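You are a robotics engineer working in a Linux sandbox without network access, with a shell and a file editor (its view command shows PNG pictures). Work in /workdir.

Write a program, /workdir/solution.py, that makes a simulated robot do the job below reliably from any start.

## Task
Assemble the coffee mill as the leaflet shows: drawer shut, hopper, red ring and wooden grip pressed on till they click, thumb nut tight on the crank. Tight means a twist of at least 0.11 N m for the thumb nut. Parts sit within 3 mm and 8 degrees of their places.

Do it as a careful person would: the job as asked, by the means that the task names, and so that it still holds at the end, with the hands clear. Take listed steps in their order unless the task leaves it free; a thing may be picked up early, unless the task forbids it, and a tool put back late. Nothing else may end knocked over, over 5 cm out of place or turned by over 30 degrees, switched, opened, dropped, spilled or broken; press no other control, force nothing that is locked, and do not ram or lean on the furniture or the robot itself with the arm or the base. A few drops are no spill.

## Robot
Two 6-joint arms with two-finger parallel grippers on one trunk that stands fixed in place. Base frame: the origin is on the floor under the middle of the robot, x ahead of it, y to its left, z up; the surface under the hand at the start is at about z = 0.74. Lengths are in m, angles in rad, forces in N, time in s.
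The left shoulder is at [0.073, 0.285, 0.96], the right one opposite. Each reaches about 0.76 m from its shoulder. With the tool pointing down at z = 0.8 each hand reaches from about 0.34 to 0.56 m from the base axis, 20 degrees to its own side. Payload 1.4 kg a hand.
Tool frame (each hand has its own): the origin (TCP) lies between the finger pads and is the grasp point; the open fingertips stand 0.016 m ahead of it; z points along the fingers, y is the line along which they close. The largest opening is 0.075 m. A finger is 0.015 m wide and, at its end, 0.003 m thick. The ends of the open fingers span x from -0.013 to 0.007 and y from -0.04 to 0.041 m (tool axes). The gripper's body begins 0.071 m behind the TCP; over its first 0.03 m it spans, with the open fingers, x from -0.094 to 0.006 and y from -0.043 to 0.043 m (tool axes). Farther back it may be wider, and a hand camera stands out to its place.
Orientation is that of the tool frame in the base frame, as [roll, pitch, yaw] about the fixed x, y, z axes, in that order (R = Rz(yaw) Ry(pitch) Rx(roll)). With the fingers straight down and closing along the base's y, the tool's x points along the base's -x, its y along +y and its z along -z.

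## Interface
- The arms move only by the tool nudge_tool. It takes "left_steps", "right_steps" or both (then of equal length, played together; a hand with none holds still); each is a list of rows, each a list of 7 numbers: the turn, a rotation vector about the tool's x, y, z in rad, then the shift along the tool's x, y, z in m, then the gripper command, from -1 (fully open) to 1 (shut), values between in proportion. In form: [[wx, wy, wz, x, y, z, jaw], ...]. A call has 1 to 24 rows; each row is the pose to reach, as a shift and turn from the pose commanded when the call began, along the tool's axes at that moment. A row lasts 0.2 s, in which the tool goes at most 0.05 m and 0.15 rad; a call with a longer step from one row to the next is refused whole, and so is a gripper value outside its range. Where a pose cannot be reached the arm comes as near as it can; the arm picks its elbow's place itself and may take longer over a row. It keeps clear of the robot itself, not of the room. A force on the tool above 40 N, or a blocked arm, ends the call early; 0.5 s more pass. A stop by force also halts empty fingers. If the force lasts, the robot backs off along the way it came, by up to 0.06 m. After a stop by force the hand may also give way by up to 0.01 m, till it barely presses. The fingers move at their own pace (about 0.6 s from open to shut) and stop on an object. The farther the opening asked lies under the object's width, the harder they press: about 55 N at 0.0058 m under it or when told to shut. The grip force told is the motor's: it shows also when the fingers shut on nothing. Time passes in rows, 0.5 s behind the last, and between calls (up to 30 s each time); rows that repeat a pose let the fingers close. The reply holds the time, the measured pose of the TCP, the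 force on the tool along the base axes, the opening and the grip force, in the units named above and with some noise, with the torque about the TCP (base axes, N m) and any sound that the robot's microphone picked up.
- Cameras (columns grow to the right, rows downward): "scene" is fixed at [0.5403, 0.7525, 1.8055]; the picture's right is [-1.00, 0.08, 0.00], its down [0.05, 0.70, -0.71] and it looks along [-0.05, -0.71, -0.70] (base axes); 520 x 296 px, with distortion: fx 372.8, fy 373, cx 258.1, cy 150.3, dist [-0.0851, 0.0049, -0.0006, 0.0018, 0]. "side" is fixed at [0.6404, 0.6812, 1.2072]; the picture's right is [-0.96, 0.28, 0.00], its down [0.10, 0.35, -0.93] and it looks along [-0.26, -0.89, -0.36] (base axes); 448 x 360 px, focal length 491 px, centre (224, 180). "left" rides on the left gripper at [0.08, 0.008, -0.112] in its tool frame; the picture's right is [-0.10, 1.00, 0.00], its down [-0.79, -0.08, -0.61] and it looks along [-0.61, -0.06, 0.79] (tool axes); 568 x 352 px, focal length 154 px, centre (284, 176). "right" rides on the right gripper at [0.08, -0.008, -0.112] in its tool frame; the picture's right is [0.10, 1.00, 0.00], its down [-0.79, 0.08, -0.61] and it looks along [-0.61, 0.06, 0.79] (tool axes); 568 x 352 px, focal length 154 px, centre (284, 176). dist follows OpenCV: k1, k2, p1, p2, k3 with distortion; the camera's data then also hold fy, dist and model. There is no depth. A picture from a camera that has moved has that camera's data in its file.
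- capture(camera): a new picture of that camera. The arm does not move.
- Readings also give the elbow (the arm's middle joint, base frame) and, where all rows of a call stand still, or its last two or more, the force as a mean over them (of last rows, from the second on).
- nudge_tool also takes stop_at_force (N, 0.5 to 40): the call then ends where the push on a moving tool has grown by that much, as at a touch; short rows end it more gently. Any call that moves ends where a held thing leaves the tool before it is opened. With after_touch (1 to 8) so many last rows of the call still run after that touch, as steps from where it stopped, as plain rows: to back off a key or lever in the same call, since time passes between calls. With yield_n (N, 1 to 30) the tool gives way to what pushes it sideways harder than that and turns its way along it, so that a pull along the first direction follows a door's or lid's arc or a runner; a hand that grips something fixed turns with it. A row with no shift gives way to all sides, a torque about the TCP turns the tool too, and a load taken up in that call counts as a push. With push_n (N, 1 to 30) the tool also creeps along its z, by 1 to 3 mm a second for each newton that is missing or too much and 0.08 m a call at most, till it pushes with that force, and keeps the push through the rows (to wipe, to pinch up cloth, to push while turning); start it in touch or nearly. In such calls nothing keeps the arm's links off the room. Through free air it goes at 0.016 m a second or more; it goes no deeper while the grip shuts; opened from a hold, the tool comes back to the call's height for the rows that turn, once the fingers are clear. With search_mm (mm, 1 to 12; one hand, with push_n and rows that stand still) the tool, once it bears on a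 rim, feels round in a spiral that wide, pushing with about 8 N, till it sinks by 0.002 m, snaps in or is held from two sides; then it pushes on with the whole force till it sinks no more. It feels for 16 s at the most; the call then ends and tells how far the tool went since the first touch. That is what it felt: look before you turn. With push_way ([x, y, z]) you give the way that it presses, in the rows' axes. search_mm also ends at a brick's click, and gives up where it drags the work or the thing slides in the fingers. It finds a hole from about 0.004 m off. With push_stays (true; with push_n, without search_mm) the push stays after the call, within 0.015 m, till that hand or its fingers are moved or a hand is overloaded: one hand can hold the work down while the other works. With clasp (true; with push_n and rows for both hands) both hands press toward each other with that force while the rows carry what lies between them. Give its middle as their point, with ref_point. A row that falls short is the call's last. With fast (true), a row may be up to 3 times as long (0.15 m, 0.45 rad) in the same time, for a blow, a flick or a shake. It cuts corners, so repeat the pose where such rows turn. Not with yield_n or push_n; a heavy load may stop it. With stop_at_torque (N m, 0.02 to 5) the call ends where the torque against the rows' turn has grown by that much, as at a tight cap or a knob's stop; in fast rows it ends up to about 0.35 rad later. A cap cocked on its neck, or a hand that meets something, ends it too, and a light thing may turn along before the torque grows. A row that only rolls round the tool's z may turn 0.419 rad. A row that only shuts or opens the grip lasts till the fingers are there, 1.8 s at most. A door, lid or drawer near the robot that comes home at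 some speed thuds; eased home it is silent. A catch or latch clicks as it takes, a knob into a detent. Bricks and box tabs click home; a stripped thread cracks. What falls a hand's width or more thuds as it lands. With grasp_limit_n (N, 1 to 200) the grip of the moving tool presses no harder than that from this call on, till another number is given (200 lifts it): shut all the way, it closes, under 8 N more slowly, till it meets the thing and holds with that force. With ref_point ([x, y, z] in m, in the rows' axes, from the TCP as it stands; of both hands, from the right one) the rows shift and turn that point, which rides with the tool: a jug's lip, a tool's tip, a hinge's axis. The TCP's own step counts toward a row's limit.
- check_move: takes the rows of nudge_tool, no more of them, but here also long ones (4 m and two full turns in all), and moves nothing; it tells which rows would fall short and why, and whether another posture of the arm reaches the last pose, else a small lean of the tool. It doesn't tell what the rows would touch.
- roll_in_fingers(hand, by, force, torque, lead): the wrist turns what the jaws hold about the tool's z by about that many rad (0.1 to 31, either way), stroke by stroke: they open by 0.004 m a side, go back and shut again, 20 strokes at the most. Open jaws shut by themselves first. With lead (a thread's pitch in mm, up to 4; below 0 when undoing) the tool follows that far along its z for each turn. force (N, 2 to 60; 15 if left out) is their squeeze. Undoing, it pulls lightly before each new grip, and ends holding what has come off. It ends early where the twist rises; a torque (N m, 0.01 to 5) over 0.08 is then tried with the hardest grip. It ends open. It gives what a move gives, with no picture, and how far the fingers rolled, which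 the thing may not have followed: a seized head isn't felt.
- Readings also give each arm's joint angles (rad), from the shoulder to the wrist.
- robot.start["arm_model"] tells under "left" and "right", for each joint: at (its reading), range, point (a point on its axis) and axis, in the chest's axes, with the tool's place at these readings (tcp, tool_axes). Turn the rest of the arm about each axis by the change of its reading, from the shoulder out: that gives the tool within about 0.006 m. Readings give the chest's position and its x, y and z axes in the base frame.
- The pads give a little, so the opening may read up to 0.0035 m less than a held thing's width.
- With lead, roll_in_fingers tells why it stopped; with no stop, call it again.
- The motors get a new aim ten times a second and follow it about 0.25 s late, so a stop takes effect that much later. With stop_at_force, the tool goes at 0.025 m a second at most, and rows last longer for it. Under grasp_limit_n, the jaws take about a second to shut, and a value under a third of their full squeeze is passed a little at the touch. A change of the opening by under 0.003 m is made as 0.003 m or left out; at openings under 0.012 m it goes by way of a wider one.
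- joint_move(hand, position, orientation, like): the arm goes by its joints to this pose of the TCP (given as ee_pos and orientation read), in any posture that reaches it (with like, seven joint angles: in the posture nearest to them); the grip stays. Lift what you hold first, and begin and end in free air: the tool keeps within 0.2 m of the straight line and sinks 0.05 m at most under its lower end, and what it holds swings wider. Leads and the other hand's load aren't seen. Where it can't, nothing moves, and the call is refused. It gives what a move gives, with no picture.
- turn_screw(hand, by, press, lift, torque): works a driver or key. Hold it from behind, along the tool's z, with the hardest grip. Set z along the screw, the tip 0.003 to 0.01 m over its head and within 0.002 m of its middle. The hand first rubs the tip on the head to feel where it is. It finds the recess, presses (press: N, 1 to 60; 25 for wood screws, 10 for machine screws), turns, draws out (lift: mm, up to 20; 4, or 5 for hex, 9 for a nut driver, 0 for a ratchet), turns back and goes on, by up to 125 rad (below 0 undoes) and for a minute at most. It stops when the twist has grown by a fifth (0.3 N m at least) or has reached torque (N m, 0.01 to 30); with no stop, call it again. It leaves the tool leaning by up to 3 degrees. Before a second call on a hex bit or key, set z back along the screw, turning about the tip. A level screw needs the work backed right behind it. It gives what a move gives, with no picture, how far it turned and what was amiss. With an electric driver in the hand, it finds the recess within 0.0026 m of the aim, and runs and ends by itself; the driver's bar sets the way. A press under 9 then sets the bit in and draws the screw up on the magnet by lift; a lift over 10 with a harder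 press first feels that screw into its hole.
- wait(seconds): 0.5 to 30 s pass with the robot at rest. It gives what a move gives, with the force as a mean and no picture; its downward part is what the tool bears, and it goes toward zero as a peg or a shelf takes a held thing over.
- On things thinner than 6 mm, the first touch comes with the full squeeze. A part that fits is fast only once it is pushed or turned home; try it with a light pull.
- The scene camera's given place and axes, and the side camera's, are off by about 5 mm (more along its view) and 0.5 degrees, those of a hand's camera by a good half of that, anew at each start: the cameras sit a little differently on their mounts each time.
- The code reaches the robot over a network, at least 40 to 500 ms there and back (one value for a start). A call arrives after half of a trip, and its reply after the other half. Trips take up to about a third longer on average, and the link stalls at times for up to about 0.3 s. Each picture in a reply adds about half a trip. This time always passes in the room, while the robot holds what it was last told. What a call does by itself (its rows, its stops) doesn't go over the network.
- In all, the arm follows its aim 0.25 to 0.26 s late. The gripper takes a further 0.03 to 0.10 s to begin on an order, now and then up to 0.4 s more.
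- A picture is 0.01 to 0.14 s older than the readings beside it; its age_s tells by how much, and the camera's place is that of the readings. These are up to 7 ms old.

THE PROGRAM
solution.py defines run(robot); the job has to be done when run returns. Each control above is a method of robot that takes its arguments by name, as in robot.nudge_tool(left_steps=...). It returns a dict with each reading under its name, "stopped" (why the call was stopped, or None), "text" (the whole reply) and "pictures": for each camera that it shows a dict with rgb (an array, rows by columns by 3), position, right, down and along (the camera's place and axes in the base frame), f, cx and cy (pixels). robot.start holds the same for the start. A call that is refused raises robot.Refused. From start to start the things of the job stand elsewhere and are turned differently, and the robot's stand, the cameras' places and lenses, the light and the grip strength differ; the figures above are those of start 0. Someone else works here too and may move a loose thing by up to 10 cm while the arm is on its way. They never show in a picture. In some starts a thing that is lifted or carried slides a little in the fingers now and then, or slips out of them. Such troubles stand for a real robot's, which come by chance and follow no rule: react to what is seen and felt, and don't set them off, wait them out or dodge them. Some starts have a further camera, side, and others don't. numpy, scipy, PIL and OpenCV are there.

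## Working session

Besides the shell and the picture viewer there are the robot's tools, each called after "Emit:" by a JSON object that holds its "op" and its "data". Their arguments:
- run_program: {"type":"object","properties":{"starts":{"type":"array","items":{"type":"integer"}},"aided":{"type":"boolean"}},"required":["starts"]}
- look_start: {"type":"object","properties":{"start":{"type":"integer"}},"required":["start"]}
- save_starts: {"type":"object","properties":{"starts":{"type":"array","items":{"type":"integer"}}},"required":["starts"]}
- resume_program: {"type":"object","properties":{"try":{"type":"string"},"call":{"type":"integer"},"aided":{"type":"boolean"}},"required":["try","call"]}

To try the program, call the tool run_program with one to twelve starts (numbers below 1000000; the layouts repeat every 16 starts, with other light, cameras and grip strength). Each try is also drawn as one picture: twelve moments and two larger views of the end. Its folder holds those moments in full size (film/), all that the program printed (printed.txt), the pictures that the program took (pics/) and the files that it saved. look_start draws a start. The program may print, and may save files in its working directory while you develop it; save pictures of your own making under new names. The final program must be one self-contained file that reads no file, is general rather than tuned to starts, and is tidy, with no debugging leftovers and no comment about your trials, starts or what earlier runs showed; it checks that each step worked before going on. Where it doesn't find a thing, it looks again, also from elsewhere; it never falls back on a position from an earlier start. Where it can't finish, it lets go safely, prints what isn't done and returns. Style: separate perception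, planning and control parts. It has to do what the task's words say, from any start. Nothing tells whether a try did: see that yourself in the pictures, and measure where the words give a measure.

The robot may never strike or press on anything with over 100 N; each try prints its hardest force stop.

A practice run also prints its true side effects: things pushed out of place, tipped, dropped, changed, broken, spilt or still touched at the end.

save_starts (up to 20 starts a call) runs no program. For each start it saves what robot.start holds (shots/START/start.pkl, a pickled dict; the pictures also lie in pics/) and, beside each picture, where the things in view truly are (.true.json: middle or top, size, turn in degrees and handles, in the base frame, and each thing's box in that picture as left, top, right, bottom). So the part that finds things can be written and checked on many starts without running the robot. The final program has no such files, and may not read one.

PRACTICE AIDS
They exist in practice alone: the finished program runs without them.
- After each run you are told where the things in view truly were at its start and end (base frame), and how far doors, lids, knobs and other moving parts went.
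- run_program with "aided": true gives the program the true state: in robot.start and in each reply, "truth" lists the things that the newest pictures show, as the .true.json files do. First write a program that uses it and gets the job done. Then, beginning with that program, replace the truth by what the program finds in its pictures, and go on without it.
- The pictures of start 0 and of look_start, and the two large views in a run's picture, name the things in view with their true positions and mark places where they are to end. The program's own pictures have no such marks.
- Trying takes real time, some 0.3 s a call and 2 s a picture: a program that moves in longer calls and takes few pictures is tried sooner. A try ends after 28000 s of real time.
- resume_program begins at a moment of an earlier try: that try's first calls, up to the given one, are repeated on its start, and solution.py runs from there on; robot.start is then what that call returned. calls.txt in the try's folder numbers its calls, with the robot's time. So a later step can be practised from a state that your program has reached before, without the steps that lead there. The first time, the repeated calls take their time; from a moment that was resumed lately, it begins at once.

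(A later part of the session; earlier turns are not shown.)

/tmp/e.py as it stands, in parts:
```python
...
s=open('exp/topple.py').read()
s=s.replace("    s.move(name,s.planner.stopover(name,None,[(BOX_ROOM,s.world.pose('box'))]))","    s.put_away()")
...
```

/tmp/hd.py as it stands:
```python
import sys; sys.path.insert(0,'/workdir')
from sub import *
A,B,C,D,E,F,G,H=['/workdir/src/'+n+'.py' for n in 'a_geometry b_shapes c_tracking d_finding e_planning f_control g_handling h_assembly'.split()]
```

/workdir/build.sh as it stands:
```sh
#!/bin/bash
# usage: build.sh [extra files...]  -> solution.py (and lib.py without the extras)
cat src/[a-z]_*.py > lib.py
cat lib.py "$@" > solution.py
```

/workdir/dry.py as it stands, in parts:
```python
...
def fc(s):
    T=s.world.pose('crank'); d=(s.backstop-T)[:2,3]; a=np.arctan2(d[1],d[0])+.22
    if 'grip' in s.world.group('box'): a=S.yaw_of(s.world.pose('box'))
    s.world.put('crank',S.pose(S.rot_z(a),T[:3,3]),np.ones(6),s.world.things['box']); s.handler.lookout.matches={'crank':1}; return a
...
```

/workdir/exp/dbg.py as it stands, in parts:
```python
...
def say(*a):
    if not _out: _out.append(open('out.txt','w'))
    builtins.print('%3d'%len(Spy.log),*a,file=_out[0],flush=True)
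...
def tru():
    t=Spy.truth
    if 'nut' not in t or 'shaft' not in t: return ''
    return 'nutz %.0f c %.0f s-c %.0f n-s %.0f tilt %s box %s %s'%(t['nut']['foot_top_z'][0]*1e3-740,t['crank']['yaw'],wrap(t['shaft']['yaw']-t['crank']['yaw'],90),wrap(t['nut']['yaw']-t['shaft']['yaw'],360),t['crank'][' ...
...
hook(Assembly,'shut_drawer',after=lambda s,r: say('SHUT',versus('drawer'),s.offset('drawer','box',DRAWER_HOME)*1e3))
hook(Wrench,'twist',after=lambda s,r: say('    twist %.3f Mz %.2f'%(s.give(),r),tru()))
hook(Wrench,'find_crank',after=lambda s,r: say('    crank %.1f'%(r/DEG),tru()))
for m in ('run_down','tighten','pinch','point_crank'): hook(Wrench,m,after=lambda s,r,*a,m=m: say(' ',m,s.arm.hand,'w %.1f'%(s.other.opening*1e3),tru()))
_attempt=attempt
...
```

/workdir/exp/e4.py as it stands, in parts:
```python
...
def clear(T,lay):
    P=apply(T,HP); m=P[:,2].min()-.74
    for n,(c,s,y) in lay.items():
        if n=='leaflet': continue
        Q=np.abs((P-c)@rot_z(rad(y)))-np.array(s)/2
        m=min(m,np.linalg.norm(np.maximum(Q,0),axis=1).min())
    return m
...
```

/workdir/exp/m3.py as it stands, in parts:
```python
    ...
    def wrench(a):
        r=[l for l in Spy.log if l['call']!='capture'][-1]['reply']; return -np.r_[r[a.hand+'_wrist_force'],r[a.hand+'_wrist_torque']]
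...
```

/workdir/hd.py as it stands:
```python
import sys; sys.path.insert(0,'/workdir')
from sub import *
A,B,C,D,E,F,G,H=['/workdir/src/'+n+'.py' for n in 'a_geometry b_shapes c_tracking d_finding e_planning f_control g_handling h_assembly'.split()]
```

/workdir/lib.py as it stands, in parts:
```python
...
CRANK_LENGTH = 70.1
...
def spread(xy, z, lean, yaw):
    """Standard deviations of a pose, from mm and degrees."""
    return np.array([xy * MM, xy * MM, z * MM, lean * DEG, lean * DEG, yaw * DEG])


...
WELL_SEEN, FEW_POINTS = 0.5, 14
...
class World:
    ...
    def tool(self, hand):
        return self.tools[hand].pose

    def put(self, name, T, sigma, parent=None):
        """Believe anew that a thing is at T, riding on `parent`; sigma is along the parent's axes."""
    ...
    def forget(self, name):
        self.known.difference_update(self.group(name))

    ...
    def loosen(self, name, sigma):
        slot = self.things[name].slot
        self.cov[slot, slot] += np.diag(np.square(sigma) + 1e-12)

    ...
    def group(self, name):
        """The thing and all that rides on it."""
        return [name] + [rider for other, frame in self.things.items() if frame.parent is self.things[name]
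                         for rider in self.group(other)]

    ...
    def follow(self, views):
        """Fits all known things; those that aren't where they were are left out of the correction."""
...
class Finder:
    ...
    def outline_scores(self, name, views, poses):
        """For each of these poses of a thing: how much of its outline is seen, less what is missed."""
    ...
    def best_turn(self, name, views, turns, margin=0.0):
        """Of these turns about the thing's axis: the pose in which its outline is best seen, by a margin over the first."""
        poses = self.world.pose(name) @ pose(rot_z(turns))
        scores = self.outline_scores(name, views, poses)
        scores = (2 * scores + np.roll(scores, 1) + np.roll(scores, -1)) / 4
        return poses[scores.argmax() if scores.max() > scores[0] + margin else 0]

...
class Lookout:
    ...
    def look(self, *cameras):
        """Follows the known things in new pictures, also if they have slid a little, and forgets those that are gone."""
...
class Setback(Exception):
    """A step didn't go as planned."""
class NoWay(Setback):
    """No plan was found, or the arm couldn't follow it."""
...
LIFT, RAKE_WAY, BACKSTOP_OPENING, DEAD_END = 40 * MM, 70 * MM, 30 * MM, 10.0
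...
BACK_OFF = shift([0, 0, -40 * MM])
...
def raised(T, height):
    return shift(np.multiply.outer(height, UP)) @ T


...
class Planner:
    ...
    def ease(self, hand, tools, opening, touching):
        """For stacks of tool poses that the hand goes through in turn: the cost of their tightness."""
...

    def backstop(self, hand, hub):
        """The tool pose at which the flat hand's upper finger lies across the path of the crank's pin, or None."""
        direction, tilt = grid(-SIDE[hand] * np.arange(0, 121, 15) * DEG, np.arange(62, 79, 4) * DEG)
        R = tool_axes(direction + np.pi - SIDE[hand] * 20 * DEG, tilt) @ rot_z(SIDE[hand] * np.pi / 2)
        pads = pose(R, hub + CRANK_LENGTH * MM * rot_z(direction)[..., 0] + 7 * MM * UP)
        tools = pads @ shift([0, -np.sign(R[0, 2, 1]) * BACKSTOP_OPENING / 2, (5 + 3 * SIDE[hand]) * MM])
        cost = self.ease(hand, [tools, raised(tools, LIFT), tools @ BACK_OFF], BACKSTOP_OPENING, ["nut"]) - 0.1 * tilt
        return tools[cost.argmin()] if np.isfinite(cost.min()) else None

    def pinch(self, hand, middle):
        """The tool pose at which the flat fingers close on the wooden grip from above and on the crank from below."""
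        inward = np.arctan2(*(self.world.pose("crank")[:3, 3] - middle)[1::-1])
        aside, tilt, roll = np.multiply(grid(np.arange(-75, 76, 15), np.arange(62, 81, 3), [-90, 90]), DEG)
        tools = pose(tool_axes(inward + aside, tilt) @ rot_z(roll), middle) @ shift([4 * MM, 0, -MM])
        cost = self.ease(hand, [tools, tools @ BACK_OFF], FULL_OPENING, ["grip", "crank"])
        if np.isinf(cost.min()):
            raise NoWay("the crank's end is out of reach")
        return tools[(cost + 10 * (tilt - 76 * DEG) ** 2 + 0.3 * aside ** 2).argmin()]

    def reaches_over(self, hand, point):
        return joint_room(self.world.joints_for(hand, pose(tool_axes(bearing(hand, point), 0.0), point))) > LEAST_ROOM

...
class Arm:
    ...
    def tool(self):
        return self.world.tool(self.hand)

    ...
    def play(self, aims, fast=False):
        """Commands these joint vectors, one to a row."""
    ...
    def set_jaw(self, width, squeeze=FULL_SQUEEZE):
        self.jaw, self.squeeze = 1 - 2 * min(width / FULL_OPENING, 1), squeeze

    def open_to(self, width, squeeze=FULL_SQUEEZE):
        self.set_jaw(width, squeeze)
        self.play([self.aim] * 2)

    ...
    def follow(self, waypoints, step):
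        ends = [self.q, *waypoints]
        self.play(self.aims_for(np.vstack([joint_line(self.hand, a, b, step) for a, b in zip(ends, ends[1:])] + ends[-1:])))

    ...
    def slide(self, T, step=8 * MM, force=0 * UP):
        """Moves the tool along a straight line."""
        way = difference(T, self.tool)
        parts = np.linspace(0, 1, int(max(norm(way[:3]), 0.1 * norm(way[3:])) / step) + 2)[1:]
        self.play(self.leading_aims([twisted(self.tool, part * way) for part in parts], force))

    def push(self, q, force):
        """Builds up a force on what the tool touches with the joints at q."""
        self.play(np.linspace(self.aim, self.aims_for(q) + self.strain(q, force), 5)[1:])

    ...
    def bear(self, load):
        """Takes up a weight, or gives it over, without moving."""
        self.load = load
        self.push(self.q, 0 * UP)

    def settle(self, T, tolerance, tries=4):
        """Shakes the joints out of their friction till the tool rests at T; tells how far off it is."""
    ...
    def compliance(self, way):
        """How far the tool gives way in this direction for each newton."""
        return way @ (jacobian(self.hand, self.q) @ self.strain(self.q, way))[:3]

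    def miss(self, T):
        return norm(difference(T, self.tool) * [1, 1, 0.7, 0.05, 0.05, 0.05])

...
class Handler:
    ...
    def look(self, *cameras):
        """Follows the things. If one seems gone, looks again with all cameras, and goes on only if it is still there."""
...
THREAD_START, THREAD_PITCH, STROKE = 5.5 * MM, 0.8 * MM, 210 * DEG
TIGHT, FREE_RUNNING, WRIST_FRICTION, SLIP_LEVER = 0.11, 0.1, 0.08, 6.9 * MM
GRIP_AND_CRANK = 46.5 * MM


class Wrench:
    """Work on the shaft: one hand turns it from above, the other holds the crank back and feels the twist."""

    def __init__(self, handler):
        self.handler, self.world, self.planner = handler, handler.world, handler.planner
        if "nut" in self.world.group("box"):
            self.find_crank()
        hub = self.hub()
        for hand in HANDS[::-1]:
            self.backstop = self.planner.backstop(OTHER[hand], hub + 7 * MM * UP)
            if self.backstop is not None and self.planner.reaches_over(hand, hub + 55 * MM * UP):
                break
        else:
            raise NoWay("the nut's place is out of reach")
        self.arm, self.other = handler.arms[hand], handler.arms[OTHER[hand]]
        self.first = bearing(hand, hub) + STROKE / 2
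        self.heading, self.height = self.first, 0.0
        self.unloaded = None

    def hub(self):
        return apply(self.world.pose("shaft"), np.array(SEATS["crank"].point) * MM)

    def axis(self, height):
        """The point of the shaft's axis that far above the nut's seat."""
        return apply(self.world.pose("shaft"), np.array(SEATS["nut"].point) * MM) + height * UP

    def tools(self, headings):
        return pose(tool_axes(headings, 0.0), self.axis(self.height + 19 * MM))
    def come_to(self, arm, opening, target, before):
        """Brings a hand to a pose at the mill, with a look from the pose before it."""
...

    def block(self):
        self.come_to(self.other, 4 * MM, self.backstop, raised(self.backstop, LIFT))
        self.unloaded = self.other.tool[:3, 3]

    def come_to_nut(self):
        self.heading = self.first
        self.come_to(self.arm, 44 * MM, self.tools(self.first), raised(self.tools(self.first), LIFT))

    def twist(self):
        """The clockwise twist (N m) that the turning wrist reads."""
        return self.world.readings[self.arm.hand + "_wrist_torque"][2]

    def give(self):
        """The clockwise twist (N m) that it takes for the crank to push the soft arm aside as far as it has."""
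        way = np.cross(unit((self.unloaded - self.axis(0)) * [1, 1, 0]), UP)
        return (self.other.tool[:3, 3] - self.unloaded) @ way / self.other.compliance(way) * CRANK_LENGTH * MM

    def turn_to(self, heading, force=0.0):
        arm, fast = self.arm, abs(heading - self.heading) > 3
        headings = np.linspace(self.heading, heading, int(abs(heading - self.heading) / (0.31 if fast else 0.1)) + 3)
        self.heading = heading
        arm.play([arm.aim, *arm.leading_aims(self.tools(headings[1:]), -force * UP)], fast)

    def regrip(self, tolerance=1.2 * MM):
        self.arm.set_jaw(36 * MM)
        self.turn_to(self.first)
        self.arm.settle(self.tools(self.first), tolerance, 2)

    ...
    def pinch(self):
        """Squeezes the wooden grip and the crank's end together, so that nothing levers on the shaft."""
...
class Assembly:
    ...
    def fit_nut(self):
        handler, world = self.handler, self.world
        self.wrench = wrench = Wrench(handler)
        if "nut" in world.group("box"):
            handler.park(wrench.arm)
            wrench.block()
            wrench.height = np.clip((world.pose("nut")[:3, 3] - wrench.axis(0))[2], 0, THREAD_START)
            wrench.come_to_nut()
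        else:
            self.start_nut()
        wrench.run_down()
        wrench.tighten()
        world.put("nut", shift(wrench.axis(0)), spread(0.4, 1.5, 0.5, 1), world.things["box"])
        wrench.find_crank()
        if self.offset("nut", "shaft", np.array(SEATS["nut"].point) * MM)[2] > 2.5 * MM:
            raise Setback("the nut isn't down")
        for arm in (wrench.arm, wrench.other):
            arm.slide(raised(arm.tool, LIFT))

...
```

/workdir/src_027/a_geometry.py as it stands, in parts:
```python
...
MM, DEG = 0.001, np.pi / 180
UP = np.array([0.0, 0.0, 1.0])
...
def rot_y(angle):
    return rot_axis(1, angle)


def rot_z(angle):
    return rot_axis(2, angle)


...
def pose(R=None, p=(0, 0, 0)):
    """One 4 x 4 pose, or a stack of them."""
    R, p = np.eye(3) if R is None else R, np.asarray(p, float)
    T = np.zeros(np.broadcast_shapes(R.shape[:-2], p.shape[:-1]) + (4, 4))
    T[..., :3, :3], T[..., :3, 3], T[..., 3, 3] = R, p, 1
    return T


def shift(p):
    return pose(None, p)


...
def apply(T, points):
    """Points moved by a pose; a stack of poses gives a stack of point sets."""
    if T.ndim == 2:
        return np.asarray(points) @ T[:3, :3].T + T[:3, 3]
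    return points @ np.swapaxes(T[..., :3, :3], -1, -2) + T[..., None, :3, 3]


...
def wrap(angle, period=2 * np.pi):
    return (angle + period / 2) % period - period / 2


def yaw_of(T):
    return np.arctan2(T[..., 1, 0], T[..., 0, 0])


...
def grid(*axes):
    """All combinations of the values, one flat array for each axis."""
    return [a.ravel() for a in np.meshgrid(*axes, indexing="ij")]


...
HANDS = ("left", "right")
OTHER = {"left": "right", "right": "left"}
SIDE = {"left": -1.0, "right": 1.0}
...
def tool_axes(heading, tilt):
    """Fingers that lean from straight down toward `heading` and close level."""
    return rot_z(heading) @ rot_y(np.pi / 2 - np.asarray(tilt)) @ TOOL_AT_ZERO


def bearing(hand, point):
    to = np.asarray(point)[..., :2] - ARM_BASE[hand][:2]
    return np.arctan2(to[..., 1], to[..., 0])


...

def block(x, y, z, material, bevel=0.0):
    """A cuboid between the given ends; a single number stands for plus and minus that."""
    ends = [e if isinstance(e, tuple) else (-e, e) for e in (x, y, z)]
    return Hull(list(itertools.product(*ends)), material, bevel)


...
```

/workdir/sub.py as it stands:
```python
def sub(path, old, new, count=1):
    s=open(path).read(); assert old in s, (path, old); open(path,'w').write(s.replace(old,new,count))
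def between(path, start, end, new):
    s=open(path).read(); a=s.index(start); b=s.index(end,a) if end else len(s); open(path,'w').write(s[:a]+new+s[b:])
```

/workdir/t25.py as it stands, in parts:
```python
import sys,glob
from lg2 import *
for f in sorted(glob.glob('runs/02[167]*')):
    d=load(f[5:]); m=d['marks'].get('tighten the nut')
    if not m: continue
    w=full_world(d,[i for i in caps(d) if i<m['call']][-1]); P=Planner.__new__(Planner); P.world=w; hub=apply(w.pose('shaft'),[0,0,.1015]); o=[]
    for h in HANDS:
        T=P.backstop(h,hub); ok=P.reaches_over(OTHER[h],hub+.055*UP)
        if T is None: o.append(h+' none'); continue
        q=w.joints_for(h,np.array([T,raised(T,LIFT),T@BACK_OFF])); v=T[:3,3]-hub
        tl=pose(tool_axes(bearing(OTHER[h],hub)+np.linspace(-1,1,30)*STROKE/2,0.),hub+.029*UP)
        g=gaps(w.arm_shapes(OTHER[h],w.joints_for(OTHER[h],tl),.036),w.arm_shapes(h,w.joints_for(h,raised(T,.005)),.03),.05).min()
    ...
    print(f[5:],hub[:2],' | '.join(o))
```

```bash
cd /workdir && python t24.py '027*' && python t25.py | cut -c1-220
```

```text
027_start1 A left pos [ 65. -11.  15.] z [-1.  -0.2 -0.2] dz [0.2 0.4 1.8 3.1 5.1 6.9] dc [0 1 1 1 1 0]
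027_start11 A left pos [ 65. -10.  16.] z [-0.9 -0.2 -0.2] dz [ 0.4  1.4  2.7  4.2  5.4  7.9  9.6 10.2] dc [ 0 -1 -2 -2 -2 -2 -3 -4]
027_start28 B right pos [ 62. -22.   9.] z [-0.8  0.6 -0.2] dz [0.6 2.5 3.  2.7 2.6 2.6 2.4] dc [ 0  0  0  1  1  0 -2]
027_start29 B left pos [ 67. -14.   4.] z [-1.  -0.2 -0.2] dz [-1.1 -1.4 -1.5 -1.6 -1.7 -1.7 -1.8] dc [ 0  0  0  0  0 -3 -4]
027_start30 A left pos [ 65. -10.  14.] z [-0.9 -0.3 -0.2] dz [0.8 2.  3.3 4.7 6.6] dc [ 0  0 -1 -1 -2]
027_start31 A left pos [ 66. -11.  16.] z [-1.  -0.2 -0.2] dz [0.4 1.4 3.4 5.3 7.4 8.2 9. ] dc [ 0  0  0 -1 -1 -1 -2]
027_start32 B left pos [ 67. -15.   4.] z [-1.  -0.2 -0.2] dz [-0.7 -0.8 -0.9 -1.  -1.2 -1.2 -1.3 -1.5] dc [ 0  0  1  1  1  1 -1 -2]
027_start33 B left pos [ 65. -16.   5.] z [-1.  -0.2 -0.2] dz [-0.6 -0.  -0.2 -0.4 -0.6 -1.  -1.3 -1.3 -1.5] dc [ 0 -1  0  0  0 -2 -3 -3 -3]
027_start34 B left pos [ 65. -14.   2.] z [-1.  -0.2 -0.2] dz [-0.3 -0.4 -0.4 -0.6 -0.6 -1.2 -1.5] dc [ 0  1  0  1  1 -1 -3]
027_start35 A left pos [ 65. -10.  16.] z [-0.9 -0.3 -0.2] dz [ 0.8  2.6  4.1  4.8  7.1  9.  10.1] dc [ 0 -2 -2 -2 -2 -3 -6]
027_start36 A left pos [ 64. -14.  15.] z [-0.9 -0.2 -0.3] dz [0.6 2.4 3.4 5.  6.9 9.  9.3 9.6] dc [ 0  1  0  0  0  0 -1 -2]
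027_start37 B left pos [ 66. -15.   3.] z [-1.  -0.2 -0.2] dz [-1.2 -1.3 -1.4 -1.5 -1.6 -1.7 -2.  -2. ] dc [ 0  0  0  0  0  0 -1 -3]
021_start0 [0.3 0. ] left dir 76 tilt 70 room [0.25 0.25 0.18] cl 13 arms 21 28 | right(X) dir -45 tilt 62 room [0.31 0.31 0.29] cl 13 arms 14 19
021_start10 [0.3 0. ] left dir 46 tilt 66 room [0.19 0.19 0.18] cl 14 arms 18 24 | right dir -45 tilt 62 room [0.22 0.22 0.25] cl 14 arms 14 19
021_start2 [ 0.3  -0.02] left dir 61 tilt 70 room [0.19 0.19 0.16] cl 13 arms 20 28 | right(X) dir -60 tilt 62 room [0.25 0.25 0.25] cl 14 arms 13 22
021_start4 [0.3  0.03] left dir 61 tilt 66 room [0.19 0.19 0.21] cl 14 arms 18 25 | right dir -45 tilt 62 room [0.25 0.25 0.26] cl 12 arms 13 19
021_start6 [0.3  0.08] left(X) dir 61 tilt 70 room [0.17 0.17 0.22] cl 13 arms 21 31 | right dir -45 tilt 62 room [0.31 0.31 0.3 ] cl 13 arms 14 19
021_start7 [ 0.32 -0.02] left dir 76 tilt 70 room [0.28 0.28 0.21] cl 13 arms 22 28 | right(X) dir -75 tilt 62 room [0.36 0.36 0.32] cl 14 arms 13 19
026_start14 [ 0.3 -0. ] left(X) dir 76 tilt 70 room [0.28 0.28 0.2 ] cl 14 arms 20 27 | right dir -60 tilt 62 room [0.31 0.31 0.3 ] cl 14 arms 13 19
026_start15 [ 0.3  -0.02] left dir 76 tilt 70 room [0.32 0.32 0.24] cl 13 arms 21 27 | right(X) dir -60 tilt 62 room [0.22 0.22 0.22] cl 14 arms 14 21
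026_start3 [ 0.3  -0.05] left dir 61 tilt 70 room [0.21 0.21 0.17] cl 13 arms 21 28 | right(X) dir -60 tilt 66 room [0.18 0.18 0.2 ] cl 12 arms 17 23
026_start8 [ 0.3 -0. ] left dir 76 tilt 70 room [0.29 0.28 0.22] cl 13 arms 21 28 | right(X) dir -60 tilt 66 room [0.21 0.21 0.2 ] cl 12 arms 17 23
027_start1 [ 0.3 -0. ] left dir 76 tilt 70 room [0.28 0.28 0.21] cl 13 arms 22 28 | right dir -45 tilt 62 room [0.29 0.29 0.21] cl 13 arms 14 20
027_start11 [ 0.3 -0. ] left dir 76 tilt 70 room [0.24 0.24 0.17] cl 13 arms 21 28 | right dir -45 tilt 62 room [0.27 0.27 0.16] cl 14 arms 14 20
027_start28 [0.3  0.03] left(X) dir 76 tilt 66 room [0.25 0.25 0.21] cl 13 arms 18 24 | right dir -45 tilt 62 room [0.28 0.28 0.29] cl 14 arms 13 19
027_start29 [ 0.31 -0.05] left dir 76 tilt 74 room [0.32 0.32 0.22] cl 13 arms 23 31 | right(X) dir -60 tilt 66 room [0.21 0.21 0.23] cl 12 arms 17 23
027_start30 [ 0.3  -0.05] left dir 76 tilt 70 room [0.3  0.35 0.28] cl 12 arms 22 29 | right(X) dir -60 tilt 62 room [0.3  0.3  0.32] cl 13 arms 13 19
027_start31 [ 0.3  -0.02] left dir 76 tilt 74 room [0.28 0.28 0.19] cl 12 arms 22 30 | right(X) dir -60 tilt 62 room [0.22 0.22 0.22] cl 13 arms 14 21
027_start32 [ 0.3  -0.02] left dir 76 tilt 70 room [0.29 0.29 0.22] cl 14 arms 21 28 | right(X) dir -45 tilt 62 room [0.32 0.32 0.22] cl 13 arms 11 21
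027_start33 [0.3 0. ] left dir 76 tilt 70 room [0.28 0.28 0.21] cl 14 arms 21 28 | right dir -45 tilt 62 room [0.29 0.29 0.22] cl 14 arms 13 20
027_start34 [ 0.3  -0.03] left dir 61 tilt 70 room [0.19 0.19 0.16] cl 13 arms 21 28 | right(X) dir -60 tilt 62 room [0.25 0.25 0.26] cl 13 arms 13 21
027_start35 [ 0.3  -0.05] left dir 61 tilt 70 room [0.21 0.21 0.17] cl 13 arms 21 27 | right(X) dir -60 tilt 66 room [0.18 0.18 0.2 ] cl 12 arms 17 24
027_start36 [0.3  0.03] left dir 61 tilt 66 room [0.2  0.2  0.21] cl 14 arms 18 24 | right dir -60 tilt 62 room [0.28 0.28 0.26] cl 14 arms 13 20
027_start37 [0.3 0. ] left dir 76 tilt 70 room [0.26 0.26 0.19] cl 13 arms 22 28 | right dir -45 tilt 62 room [0.3 0.3 0.3] cl 14 arms 14 19
```

```bash
cd /workdir && sed -n '/def best_turn/,/^$/p' src/d_finding.py && sed -n '/def outline_scores/,/^$/p' src/d_finding.py && grep -n "best_turn" src/*.py && sed -n 100,175p src/g_handling.py && sed -n '/def recover/,/^$/p' src/g_handling.py && cat dry.py | head -80
```

```text
    def best_turn(self, name, views, turns, margin=0.0):
        """Of these turns about the thing's axis: the pose in which its outline is best seen, by a margin over the first."""
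        poses = self.world.pose(name) @ pose(rot_z(turns))
        scores = self.outline_scores(name, views, poses)
        scores = (2 * scores + np.roll(scores, 1) + np.roll(scores, -1)) / 4
        return poses[scores.argmax() if scores.max() > scores[0] + margin else 0]

    def outline_scores(self, name, views, poses):
        """For each of these poses of a thing: how much of its outline is seen, less what is missed."""
        world, group = self.world, self.world.group(name)
        others, scores = world.thing_bodies(group), np.zeros(len(poses))
        for (k, T), view in itertools.product(enumerate(poses), views):
            bodies = [Body(SHAPES[part], T @ inv(world.pose(name)) @ world.pose(part), None) for part in group]
            line = outline(view, bodies + others + view.robot, range(len(group)))
            if len(line.pixels):
                offset, clarity = find_edges(view, line, np.full(len(line.pixels), 2.5))
                scores[k] += (clarity / (1 + (offset / 2) ** 2) - 0.25).sum()
        return scores

src/d_finding.py:228:    def best_turn(self, name, views, turns, margin=0.0):
src/d_finding.py:308:        frame, best = self.world.things[name], self.finder.best_turn(name, views, np.arange(0, 180, 6) * DEG, margin)
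src/h_assembly.py:136:        place = lookout.finder.best_turn("crank", views, np.arange(0, 360, 5) * DEG)
        if views:
            self.lookout.reconsider(name, views)
        return views

    def peer(self):
        name, views = self.world.missing()[0], []
        spot = np.r_[self.world.pose(name)[:2, 3], TABLE_Z + 20 * MM]
        anywhere_near = [(Shape(drum(170, (0, 130), TABLE)), shift(spot))]
        for arm in self.free_arms():
            with contextlib.suppress(NoWay):
                self.travel(arm, self.planner.viewpoint(arm.hand, spot, [], 0.9, keep_clear=anywhere_near))
                views += self.lookout.shoot(arm.hand)
                self.park(arm)
        return views + self.lookout.shoot(*self.lookout.fixed_cameras)

    def write_off(self, name):
        """The thing is loose from now on, and has to be found anew."""
        self.world.put(name, self.world.pose(name), np.ones(6))
        self.world.forget(name)

    def recover(self):
        """After a setback: a dropped part written off, the hands up and out of touch."""
        if self.held:
            name, arm, grasp = self.held
            arm.bear(arm.load)
            if arm.opening < max(grasp.width / 4, 1.2 * MM):
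                self.write_off(name)
                self.held, arm.load = None, 0.0
        for arm in sorted(self.arms.values(), key=lambda arm: -arm.tool[2, 3]):
            if np.abs(arm.q - REST).max() > 0.1:
                if arm in self.free_arms() and arm.jaw > 0.99:
                    arm.open_to(arm.opening + 20 * MM)
                with contextlib.suppress(NoWay):
                    self.rise(arm)
        for arm in self.free_arms():
            if arm.jaw > -1:
                arm.open_to(FULL_OPENING)

    def rise(self, arm):
        if abs(arm.tool[2, 1]) > 0.85 and arm in self.free_arms():
            arm.slide(arm.tool @ BACK_OFF)
        tools = raised(arm.tool, np.arange(0, 0.111, 0.01))
        q = arm.joints_for(tools)
        gap = gaps(self.world.arm_shapes(arm.hand, q, arm.opening), self.world.arm_bodies(OTHER[arm.hand]), TRAVEL_GAP)
        usable = (joint_room(q) > LEAST_ROOM) & (tools[:, 2, 3] < TABLE_Z + 0.28) & (gap > min(gap[0] - MM, ARM_GAP))
        arm.slide(tools[np.cumprod(usable[1:]).sum()])

    def tool_for(self, T):
        """The tool pose that brings the held thing to T."""
        return T @ inv(self.world.pose(self.held.name)) @ self.held.arm.tool

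    def reach_for(self, name, arm, grasp):
        """Brings the open fingers round the part, looking on the way."""
        world, place = self.world, self.world.pose(name)
        self.travel(arm, arm.joints_for(raised(place @ grasp.approach, LIFT)), grasp.opening)
        for height, tolerance, tries in ((LIFT, 2 * MM, 1), (0, MM, 4)):
            world.loosen(name, spread(1, 0, 0, 0.5))
            views = self.look(arm.hand)
            self.lookout.mend_spin(name, views if height else [], 3.5)
            if self.lookout.matches.get(name, 1) < HARDLY_SEEN:
                self.write_off(name)
            if name not in world.known or is_displaced(name, world.pose(name), place):
                raise Setback("the %s isn't as it was" % name)
            arm.settle(raised(world.pose(name) @ grasp.approach, height), tolerance, tries)
            if height:
                arm.slide(raised(world.pose(name) @ grasp.approach, 3 * MM))

    def pick(self, name, plan):
        world, arm, grasp = self.world, self.arms[plan.hand], plan.grasp
        self.park(self.arms[OTHER[arm.hand]])
        if self.held:
            return
        try:
            self.reach_for(name, arm, grasp)
        except NoWay:
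            self.planner.ways_barred[name, arm.hand] += 1 + self.planner.ways_barred[name, arm.hand]
    def recover(self):
        """After a setback: a dropped part written off, the hands up and out of touch."""
        if self.held:
            name, arm, grasp = self.held
            arm.bear(arm.load)
            if arm.opening < max(grasp.width / 4, 1.2 * MM):
                self.write_off(name)
                self.held, arm.load = None, 0.0
        for arm in sorted(self.arms.values(), key=lambda arm: -arm.tool[2, 3]):
            if np.abs(arm.q - REST).max() > 0.1:
                if arm in self.free_arms() and arm.jaw > 0.99:
                    arm.open_to(arm.opening + 20 * MM)
                with contextlib.suppress(NoWay):
                    self.rise(arm)
        for arm in self.free_arms():
            if arm.jaw > -1:
                arm.open_to(FULL_OPENING)

import sys,pickle,numpy as np
import solution as S
from tp import start_poses
class Fake:
    Refused=RuntimeError
    def __init__(s,n):
        s.start=pickle.load(open(f'shots/{n%16}/start.pkl','rb')); s.state={k:v for k,v in s.start.items() if k!='pictures'}; s.state.update(text='',stopped=None)
        s.cmd={h:S.read_pose(s.start,h) for h in S.HANDS}; s.width=.02
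    def nudge_tool(s,**k):
        for h in S.HANDS:
            if h+'_steps' in k:
                r=k[h+'_steps'][-1]; T=s.cmd[h]=s.cmd[h]@S.pose(S.rot_exp(r[:3]),r[3:6])
                s.state.update({h+'_ee_pos':T[:3,3],h+'_orientation':S.Rotation.from_matrix(T[:3,:3]).as_euler('xyz'),h+'_grip_width':.0375*(1-r[6]) if r[6]<1 else s.width})
        return dict(s.state)
n=int(sys.argv[1]); fake=Fake(n)
def stock(s,*a):
    w=s.world
    for nm,T in start_poses(n%16).items():
        if nm in S.SHAPES: w.put(nm,T,S.spread(1,1,1,1))
    w.put('shaft',w.pose('shaft'),S.spread(1,1,1,1),w.things['stand'])
    import os
    f=f'v/world{n%16+16}.pkl'
    if os.path.exists(f):
        d=pickle.load(open(f,'rb')); w.table=d['table']; w.fixtures=[S.Body(S.LEAFLET,T,None) for T in d['fix']]
S.Lookout.take_stock=stock; S.Lookout.shoot=lambda *a:[]; S.Lookout.look=lambda *a:[]; S.STIFFNESS*=1e4; S.FRICTION_LAG*=1e-3
S.hook(S.Handler,'pick',before=lambda s,nm,p:setattr(fake,'width',p.grasp.width))
S.hook(S.Assembly,'shut_drawer',before=lambda s:setattr(fake,'width',0))
S.Wrench.twist=lambda s:1
def fc(s):
    T=s.world.pose('crank'); d=(s.backstop-T)[:2,3]; a=np.arctan2(d[1],d[0])+.22
    if 'grip' in s.world.group('box'): a=S.yaw_of(s.world.pose('box'))
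    s.world.put('crank',S.pose(S.rot_z(a),T[:3,3]),np.ones(6),s.world.things['box']); s.handler.lookout.matches={'crank':1}; return a
S.Arm.press_home=lambda s:True
def pb(s): fake.width=.047; s.other.heard='snap'
S.hook(S.Wrench,'pinch',before=pb)
S.Wrench.find_crank=fc
S._out.append(open(f'v/dry{n}.txt','w')); S.Spy.dump=lambda s:S.say('cpu',S.time.process_time())
S.run(fake)
```

```bash
cd /workdir && cat > ed.py <<'EOF'
from hd import *
sub(D,'''    def best_turn(self, name, views, turns, margin=0.0):''','''    def best_turn(self, name, views, turns, margin=0.0, droop=0.0):''')
sub(D,'''poses = self.world.pose(name) @ pose(rot_z(turns))
        scores = self.outline''','''poses = self.world.pose(name) @ pose(rot_z(turns) @ rot_y(droop))
        scores = self.outline''')
between(E,'    def backstop(','    def pinch(','''    def backstop(self, hand, centre):
        """The tool pose at which the flat hand's upper finger lies across the circle that the crank's pin runs on, or None."""
        direction, tilt = grid(-SIDE[hand] * np.arange(0, 121, 15) * DEG, np.arange(62, 79, 4) * DEG)
        R = tool_axes(direction + np.pi - SIDE[hand] * 20 * DEG, tilt) @ rot_z(SIDE[hand] * np.pi / 2)
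        pads = pose(R, centre + CRANK_LENGTH * MM * rot_z(direction)[..., 0])
        tools = pads @ shift([0, -np.sign(R[0, 2, 1]) * BACKSTOP_OPENING / 2, (5 + 3 * SIDE[hand]) * MM])
        cost = self.ease(hand, [tools, raised(tools, LIFT), tools @ BACK_OFF], BACKSTOP_OPENING, ["nut"]) - 3 * tilt
        return tools[cost.argmin()] if np.isfinite(cost.min()) else None

''')
between(H,'TIGHT, FREE_RUNNING','GRIP_AND_CRANK','''TIGHT, FREE_RUNNING, WRIST_FRICTION, SLIP_LEVER = 0.11, 0.155, 0.085, 6.9 * MM
CRANK_END, WEDGED_TURN = np.array([CRANK_LENGTH, 0, 10]) * MM, 21 * DEG
''')
between(H,'class Wrench','    def hub(','''class Wrench:
    """Work on the shaft: one hand turns it by the nut from above, the other lies flat and holds the crank."""

    def __init__(self, handler):
        self.handler, self.world, self.planner = handler, handler.world, handler.planner
        if "nut" in self.world.group("box"):
            self.find_crank(np.array([0, 5, 10]) * DEG)
        hub = self.hub()
        pin_height = np.clip((apply(self.world.pose("crank"), CRANK_END) - hub)[2], -2.5 * MM, CRANK_END[2]) + 8.5 * MM
        for hand in HANDS[::-1]:
            self.backstop = self.planner.backstop(OTHER[hand], hub + pin_height * UP)
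            if self.backstop is not None and self.planner.reaches_over(hand, hub + 55 * MM * UP):
                break
        else:
            raise NoWay("the nut's place is out of reach")
        self.arm, self.other = handler.arms[hand], handler.arms[OTHER[hand]]
        self.first = bearing(hand, hub) + STROKE / 2
        self.heading, self.height = self.first, 0.0

''')
between(H,'    def block(','    def come_to_nut(','''    def block(self):
        self.backstop = self.come_to(self.other, BACKSTOP_OPENING, self.backstop, raised(self.backstop, LIFT))

''')
between(H,'    def give(','    def turn_to(','''    def turn_between_hands(self):
        spoke = self.other.tool[:3, 3] - self.axis(0)
        return yaw_of(self.arm.tool) - np.arctan2(spoke[1], spoke[0])

''')
between(H,'    def regrip(','    def pinch(','''    def regrip(self, short_by=0.0, tolerance=1.2 * MM):
        self.arm.set_jaw(36 * MM)
        self.turn_to(self.first - short_by)
        self.arm.settle(self.tools(self.heading), tolerance, 2)

    def stroke(self, squeeze, force=0.0):
        """A long turn with fingers that slip when the nut is snug; tells whether it was stiff."""
        self.arm.set_jaw(0, squeeze)
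        self.turn_to(self.first - STROKE, force)
        stiff = self.twist() > FREE_RUNNING
        self.height = max(self.height - THREAD_PITCH * STROKE / (2 * np.pi), 0)
        self.regrip(tolerance=2.5 * MM)
        return stiff

    def catch_crank(self):
        """The nut's first turns drag the crank round, till its end lies in the flat hand."""
        self.other.settle(self.backstop, 1.2 * MM, 2)
        self.stroke(8, 1.5)
        for _ in range(3):
            self.stroke(8)
            self.other.open_to(0, 10)
            if self.other.opening > 6 * MM:
                return
            self.other.open_to(BACKSTOP_OPENING)
        raise Setback("the crank doesn't come round to the hand")

    def run_down(self):
        """Screws the nut down. A light push on the crank's end keeps the crank straight on the shaft's square."""
        self.other.push(self.other.q, -2.5 * UP)
        stiff_strokes = 0
        for _ in range(16):
            stiff_strokes = stiff_strokes + 1 if self.stroke(24) else stiff_strokes / 2
            if self.other.opening < 6 * MM:
                raise Setback("the crank has left the hand")
            if stiff_strokes > 1.2:
                return
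        raise Setback("the nut doesn't come to a seat")

    def tighten(self):
        """Short turns with the full grip, till the twist is twice what is asked or all that the fingers can hold."""
        for _ in range(4):
            self.regrip(45 * DEG)
            self.arm.open_to(0)
            enough = np.clip(0.9 * SLIP_LEVER * self.world.readings[self.arm.hand + "_grip_force"],
                             1.5 * TIGHT + WRIST_FRICTION, 2 * TIGHT + WRIST_FRICTION)
            twists = [FREE_RUNNING]
            while self.heading > self.first - STROKE + 10 * DEG:
                self.turn_to(self.heading - (10 if twists[-1] < FREE_RUNNING else 4) * DEG)
                twists.append(self.twist())
                if np.mean(twists[-2:]) > enough:
                    return
        raise Setback("the nut doesn't get tight")

    def unwedge(self):
        """Tightening leaves the crank askew on the square; the shaft is turned back to the middle of its play."""
        wedged = self.turn_between_hands()
        self.turn_to(self.heading + 8 * DEG)
        self.other.bear(0)
        for _ in range(8):
            left = WEDGED_TURN - wrap(self.turn_between_hands() - wedged)
            if left < DEG or self.heading > self.first:
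                break
            self.turn_to(self.heading + min(left, 8 * DEG))

    def hands_off(self):
        self.arm.open_to(44 * MM)
        self.other.open_to(BACKSTOP_OPENING)
        self.other.slide(self.other.tool @ BACK_OFF)

    def find_crank(self, droops=(0,)):
        """The crank's direction, wherever it has been turned to."""
        world, finder = self.world, self.handler.lookout.finder
        world.forget("crank")
        world.loosen("box", spread(3, 0, 0, 2))
        try:
            views = self.handler.look(*HANDS)
        finally:
            world.put("crank", shift(self.hub()), np.ones(6), world.things["box"])
        places = [finder.best_turn("crank", views, np.arange(0, 360, 5) * DEG, droop=droop) for droop in droops]
        place = places[finder.outline_scores("crank", views, places).argmax()]
        world.put("crank", place, spread(0.5, 0.5, len(droops), 4), world.things["box"])
        if world.follow(views).get("crank", 0) < WELL_SEEN:
            raise Setback("the crank can't be made out")
        return yaw_of(world.pose("crank"))

''')
sub(H,'''        wrench.run_down()
        wrench.tighten()
''','''        wrench.catch_crank()
        wrench.run_down()
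        wrench.tighten()
        wrench.unwedge()
        wrench.hands_off()
''')
EOF
cat sub.py; python ed.py && grep -n "def wrap" -A3 src/a_geometry.py && grep -n "def rot_y\|def yaw_of" -A2 src/a_geometry.py && grep -n "compliance\|jacobian" src/*.py && sed -i 's/T=P.backstop(h,hub)/T=P.backstop(h,hub+.007*UP)/' t25.py && ./build.sh exp/dbg.py && python t25.py | cut -c1-200 | sed -n '1,6p;11,14p'
```

```text
def sub(path, old, new, count=1):
    s=open(path).read(); assert old in s, (path, old); open(path,'w').write(s.replace(old,new,count))
def between(path, start, end, new):
    s=open(path).read(); a=s.index(start); b=s.index(end,a) if end else len(s); open(path,'w').write(s[:a]+new+s[b:])
104:def wrap(angle, period=2 * np.pi):
105-    return (angle + period / 2) % period - period / 2
106-
107-
46:def rot_y(angle):
47-    return rot_axis(1, angle)
48-
--
108:def yaw_of(T):
109-    return np.arctan2(T[..., 1, 0], T[..., 0, 0])
110-
src/a_geometry.py:185:def jacobian(hand, q):
src/c_tracking.py:248:        steps = jacobian(self.name, self.true_joints(self.q)) @ np.c_[np.eye(6), np.eye(6, 4, -1) * self.sag(self.q)]
src/f_control.py:125:    def compliance(self, way):
src/f_control.py:127:        return way @ (jacobian(self.hand, self.q) @ self.strain(self.q, way))[:3]
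021_start0 [0.3 0. ] left dir 76 tilt 70 room [0.25 0.25 0.18] cl 13 arms 21 28 | right(X) dir -75 tilt 66 room [0.35 0.35 0.29] cl 12 arms 17 23
021_start10 [0.3 0. ] left dir 46 tilt 66 room [0.19 0.19 0.18] cl 14 arms 18 24 | right dir -75 tilt 66 room [0.26 0.26 0.2 ] cl 11 arms 17 24
021_start2 [ 0.3  -0.02] left dir 75 tilt 78 room [0.26 0.26 0.16] cl 11 arms 21 34 | right(X) dir -75 tilt 66 room [0.25 0.25 0.2 ] cl 12 arms 17 23
021_start4 [0.3  0.03] left dir 61 tilt 66 room [0.19 0.19 0.21] cl 14 arms 18 25 | right dir -74 tilt 70 room [0.31 0.32 0.23] cl 10 arms 17 27
021_start6 [0.3  0.08] left(X) dir 61 tilt 70 room [0.17 0.17 0.22] cl 13 arms 21 31 | right dir -74 tilt 78 room [0.36 0.37 0.28] cl 6 arms 18 35
021_start7 [ 0.32 -0.02] left dir 76 tilt 74 room [0.23 0.23 0.15] cl 11 arms 23 31 | right(X) dir -75 tilt 66 room [0.29 0.29 0.25] cl 11 arms 17 23
027_start1 [ 0.3 -0. ] left dir 76 tilt 74 room [0.23 0.23 0.14] cl 13 arms 23 31 | right dir -74 tilt 70 room [0.28 0.27 0.2 ] cl 9 arms 17 27
027_start11 [ 0.3 -0. ] left dir 76 tilt 70 room [0.24 0.24 0.17] cl 13 arms 21 28 | right dir -75 tilt 66 room [0.3  0.3  0.24] cl 11 arms 17 23
027_start28 [0.3  0.03] left(X) dir 76 tilt 66 room [0.25 0.25 0.21] cl 13 arms 18 24 | right dir -74 tilt 70 room [0.33 0.34 0.25] cl 10 arms 18 27
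027_start29 [ 0.31 -0.05] left dir 75 tilt 78 room [0.29 0.29 0.18] cl 11 arms 21 36 | right(X) dir -60 tilt 66 room [0.21 0.21 0.23] cl 12 arms 17 23
```

```bash
cd /workdir && cat > ed.py <<'EOF'
from hd import *
between(F,'    def compliance(','    def miss(','')
sub('exp/dbg.py',"say('    twist %.3f Mz %.2f'%(s.give(),r),tru()))","say('    twist %.3f Mz %.2f'%(0,r),tru(),'oz %.1f ow %.1f tb %.1f'%((s.other.tool[2,3]-s.backstop[2,3])*1e3,s.other.opening*1e3,s.turn_between_hands()/DEG)))\nhook(Wrench,'turn_to',after=lambda s,r,*a: _uw and say('    back Mz %.2f tb %.1f'%(s.world.readings[s.arm.hand+'_wrist_torque'][2],s.turn_between_hands()/DEG),tru()))\n_uw=[]\nhook(Wrench,'unwedge',before=lambda s: _uw.append(1),after=lambda s,r: _uw.clear())")
sub('exp/dbg.py',"('run_down','tighten',","('catch_crank','run_down','tighten','hands_off',")
sub('dry.py',"a=np.arctan2(d[1],d[0])+.22","a=np.arctan2(d[1],d[0])+.15")
sub('dry.py',"def fc(s):","def fc(s,*a):")
EOF
python ed.py && ./build.sh exp/dbg.py && cat dryall.sh && (timeout 500 python dry.py 6 & timeout 500 python dry.py 1; wait) && grep -v twist v/dry6.txt | tail -22 | cut -c1-140 && tail -3 v/dry1.txt
```

```text
#!/bin/bash
export OMP_NUM_THREADS=1
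L=${@:-$(seq 0 15)}
echo $L | tr ' ' '\n' | xargs -P2 -I{} timeout 250 python3 dry.py {}
for n in $L; do echo "$n: $(grep 'PICK' v/dry$n.txt | awk '{printf "%s-%s%s ", substr($3,1,2), substr($4,1,1), $6}') $(grep 'PICK box' v/dry$n.txt | sed 's/.*goal//') $(tail -1 v/dry$n.txt | cut -c1-12)"; grep "Setback\|Error\|Not done" v/dry$n.txt | cut -c5-120 | uniq -c; done
168   lifted w 23.4 nut
174 PICK nut left cost 0.6 tilt 0 width 23 from [ 330. -120.] goal [300.   75.  909.5] yaw -135
182   lifted w 23.4 nut
190   aligned [-0.  0.  0.] nut box
191   inserted left 4.5 nut
196   catch_crank left w 23.4 
201   run_down left w 23.4 
204   tighten left w 23.4 
205     back Mz 0.00 tb -85.6 
207     back Mz 0.00 tb -77.6 
208     back Mz 0.00 tb -72.6 
211   hands_off left w 30.0 
213 PICK grip right cost 0.0 tilt 12 width 30 from [ 563. -362.] goal [329.6  11.5 909.6] yaw -95
221   lifted w 29.8 grip
226   aligned [-0. -0. -0.] grip box
228   inserted left -1.5 grip
231 SEATED grip match -1.00 [-40.2 -57.4 169.6]
236   pinch left w 47.0 
243   point_crank left w 75.0 
244 PRINT The mill is assembled.
244 VERDICT 
244 cpu 41.10697164
266 PRINT The mill is assembled.
266 VERDICT 
266 cpu 36.705760979
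```

Emit:
{"op": "run_program", "data": {"starts": [28,29,33,22], "aided": true}}

```text
start 28: the program ran to its end; ended at 1032 s after 448 calls; force stops 0; side effects: none; picture: runs/028_start28/film.png
truly, at the start (base frame, m): mill box middle [0.53, -0.34, 0.788], turned -60.0 degrees; grounds drawer middle [0.63, 0.026, 0.762], turned 85.0 degrees; ring burr middle [0.509, 0.126, 0.75], turned -28.0 degrees; burr shaft middle [0.621, 0.165, 0.807], turned -88.0 degrees; crank middle [0.325, -0.099, 0.752], turned 2.0 degrees; bean hopper middle [0.491, -0.039, 0.77], turned 78.0 degrees; grind ring middle [0.459, -0.16, 0.747], turned 145.0 degrees; thumb nut middle [0.616, -0.162, 0.749], turned 66.0 degrees; wooden grip middle [0.713, -0.134, 0.758], turned -159.0 degrees
truly, at the end (base frame, m): mill box middle [0.303, 0.026, 0.788], turned 105.0 degrees; grounds drawer middle [0.323, 0.031, 0.772], turned 105.0 degrees; ring burr middle [0.303, 0.026, 0.834], turned -75.0 degrees; burr shaft middle [0.303, 0.026, 0.86], turned 127.0 degrees; crank middle [0.325, -0.003, 0.907], turned -53.0 degrees; bean hopper middle [0.303, 0.026, 0.855], turned 105.0 degrees; grind ring middle [0.304, 0.025, 0.893], turned 93.0 degrees; thumb nut middle [0.304, 0.025, 0.923], turned 163.0 degrees; wooden grip middle [0.713, -0.134, 0.758], turned -159.0 degrees; shaft block middle [0.617, 0.164, 0.751], turned -88.0 degrees

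start 29: the program ran to its end; ended at 1043 s after 445 calls; force stops 0; side effects: none; picture: runs/028_start29/film.png
truly, at the start (base frame, m): mill box middle [0.519, 0.11, 0.788], turned 169.0 degrees; grounds drawer middle [0.34, 0.264, 0.762], turned 46.0 degrees; ring burr middle [0.583, 0.235, 0.75], turned -73.0 degrees; burr shaft middle [0.637, 0.408, 0.807], turned -95.0 degrees; crank middle [0.377, 0.119, 0.752], turned -138.0 degrees; bean hopper middle [0.668, 0.123, 0.77], turned 104.0 degrees; grind ring middle [0.643, -0.056, 0.747], turned -44.0 degrees; thumb nut middle [0.507, -0.069, 0.749], turned -52.0 degrees; wooden grip middle [0.361, 0.035, 0.758], turned -39.0 degrees; shaft block middle [0.637, 0.408, 0.751], turned -95.0 degrees
truly, at the end (base frame, m): mill box middle [0.305, -0.055, 0.788], turned 60.0 degrees; grounds drawer middle [0.323, -0.065, 0.772], turned 60.0 degrees; ring burr middle [0.305, -0.055, 0.834], turned -119.0 degrees; burr shaft middle [0.305, -0.055, 0.86], turned 175.0 degrees; crank middle [0.308, -0.02, 0.907], turned 86.0 degrees; bean hopper middle [0.305, -0.055, 0.855], turned 61.0 degrees; grind ring middle [0.305, -0.055, 0.893], turned -91.0 degrees; thumb nut middle [0.305, -0.054, 0.923], turned -131.0 degrees; wooden grip middle [0.361, 0.035, 0.758], turned -39.0 degrees

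start 33: the program ran to its end; ended at 1068 s after 485 calls; force stops 0; side effects: none; picture: runs/028_start33/film.png
truly, at the start (base frame, m): mill box middle [0.549, 0.094, 0.788], turned 108.0 degrees; grounds drawer middle [0.624, 0.373, 0.762], turned -154.0 degrees; ring burr middle [0.397, 0.391, 0.75], turned -4.0 degrees; burr shaft middle [0.503, 0.229, 0.807], turned -124.0 degrees; crank middle [0.545, -0.169, 0.752], turned -102.0 degrees; bean hopper middle [0.399, 0.238, 0.77], turned -175.0 degrees; grind ring middle [0.682, 0.218, 0.747], turned -58.0 degrees; thumb nut middle [0.497, -0.124, 0.749], turned 78.0 degrees; wooden grip middle [0.367, 0.121, 0.758], turned 4.0 degrees; shaft block middle [0.503, 0.229, 0.751], turned -124.0 degrees
truly, at the end (base frame, m): mill box middle [0.304, 0.002, 0.788], turned 45.0 degrees; grounds drawer middle [0.319, -0.012, 0.772], turned 45.0 degrees; ring burr middle [0.305, 0.002, 0.834], turned -134.0 degrees; burr shaft middle [0.304, 0.002, 0.86], turned 89.0 degrees; crank middle [0.305, 0.038, 0.907], turned 89.0 degrees; bean hopper middle [0.304, 0.002, 0.855], turned 45.0 degrees; grind ring middle [0.304, 0.003, 0.893], turned 135.0 degrees; thumb nut middle [0.304, 0.003, 0.923], turned 77.0 degrees; wooden grip middle [0.367, 0.121, 0.758], turned 4.0 degrees; shaft block middle [0.501, 0.23, 0.751], turned -124.0 degrees

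start 22: the program ran to its end; ended at 1116 s after 451 calls; force stops 0; side effects: none; picture: runs/028_start22/film.png
truly, at the start (base frame, m): mill box middle [0.517, -0.078, 0.788], turned -88.0 degrees; grounds drawer middle [0.46, 0.073, 0.762], turned 75.0 degrees; ring burr middle [0.652, 0.258, 0.75], turned -145.0 degrees; burr shaft middle [0.657, 0.11, 0.807], turned -107.0 degrees; crank middle [0.361, -0.063, 0.752], turned -76.0 degrees; bean hopper middle [0.609, -0.22, 0.77], turned 109.0 degrees; grind ring middle [0.323, -0.196, 0.747], turned 166.0 degrees; thumb nut middle [0.483, -0.33, 0.749], turned -76.0 degrees; wooden grip middle [0.563, -0.362, 0.758], turned -155.0 degrees
truly, at the end (base frame, m): mill box middle [0.307, 0.078, 0.788], turned 164.0 degrees; grounds drawer middle [0.313, 0.097, 0.772], turned 164.0 degrees; ring burr middle [0.308, 0.078, 0.834], turned 164.0 degrees; burr shaft middle [0.307, 0.077, 0.86], turned -143.0 degrees; crank middle [0.329, 0.049, 0.907], turned -53.0 degrees; bean hopper middle [0.307, 0.078, 0.855], turned -15.0 degrees; grind ring middle [0.308, 0.077, 0.893], turned -172.0 degrees; thumb nut middle [0.308, 0.077, 0.922], turned -92.0 degrees; wooden grip middle [0.563, -0.362, 0.758], turned -155.0 degrees; shaft block middle [0.655, 0.11, 0.751], turned -107.0 degrees
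```

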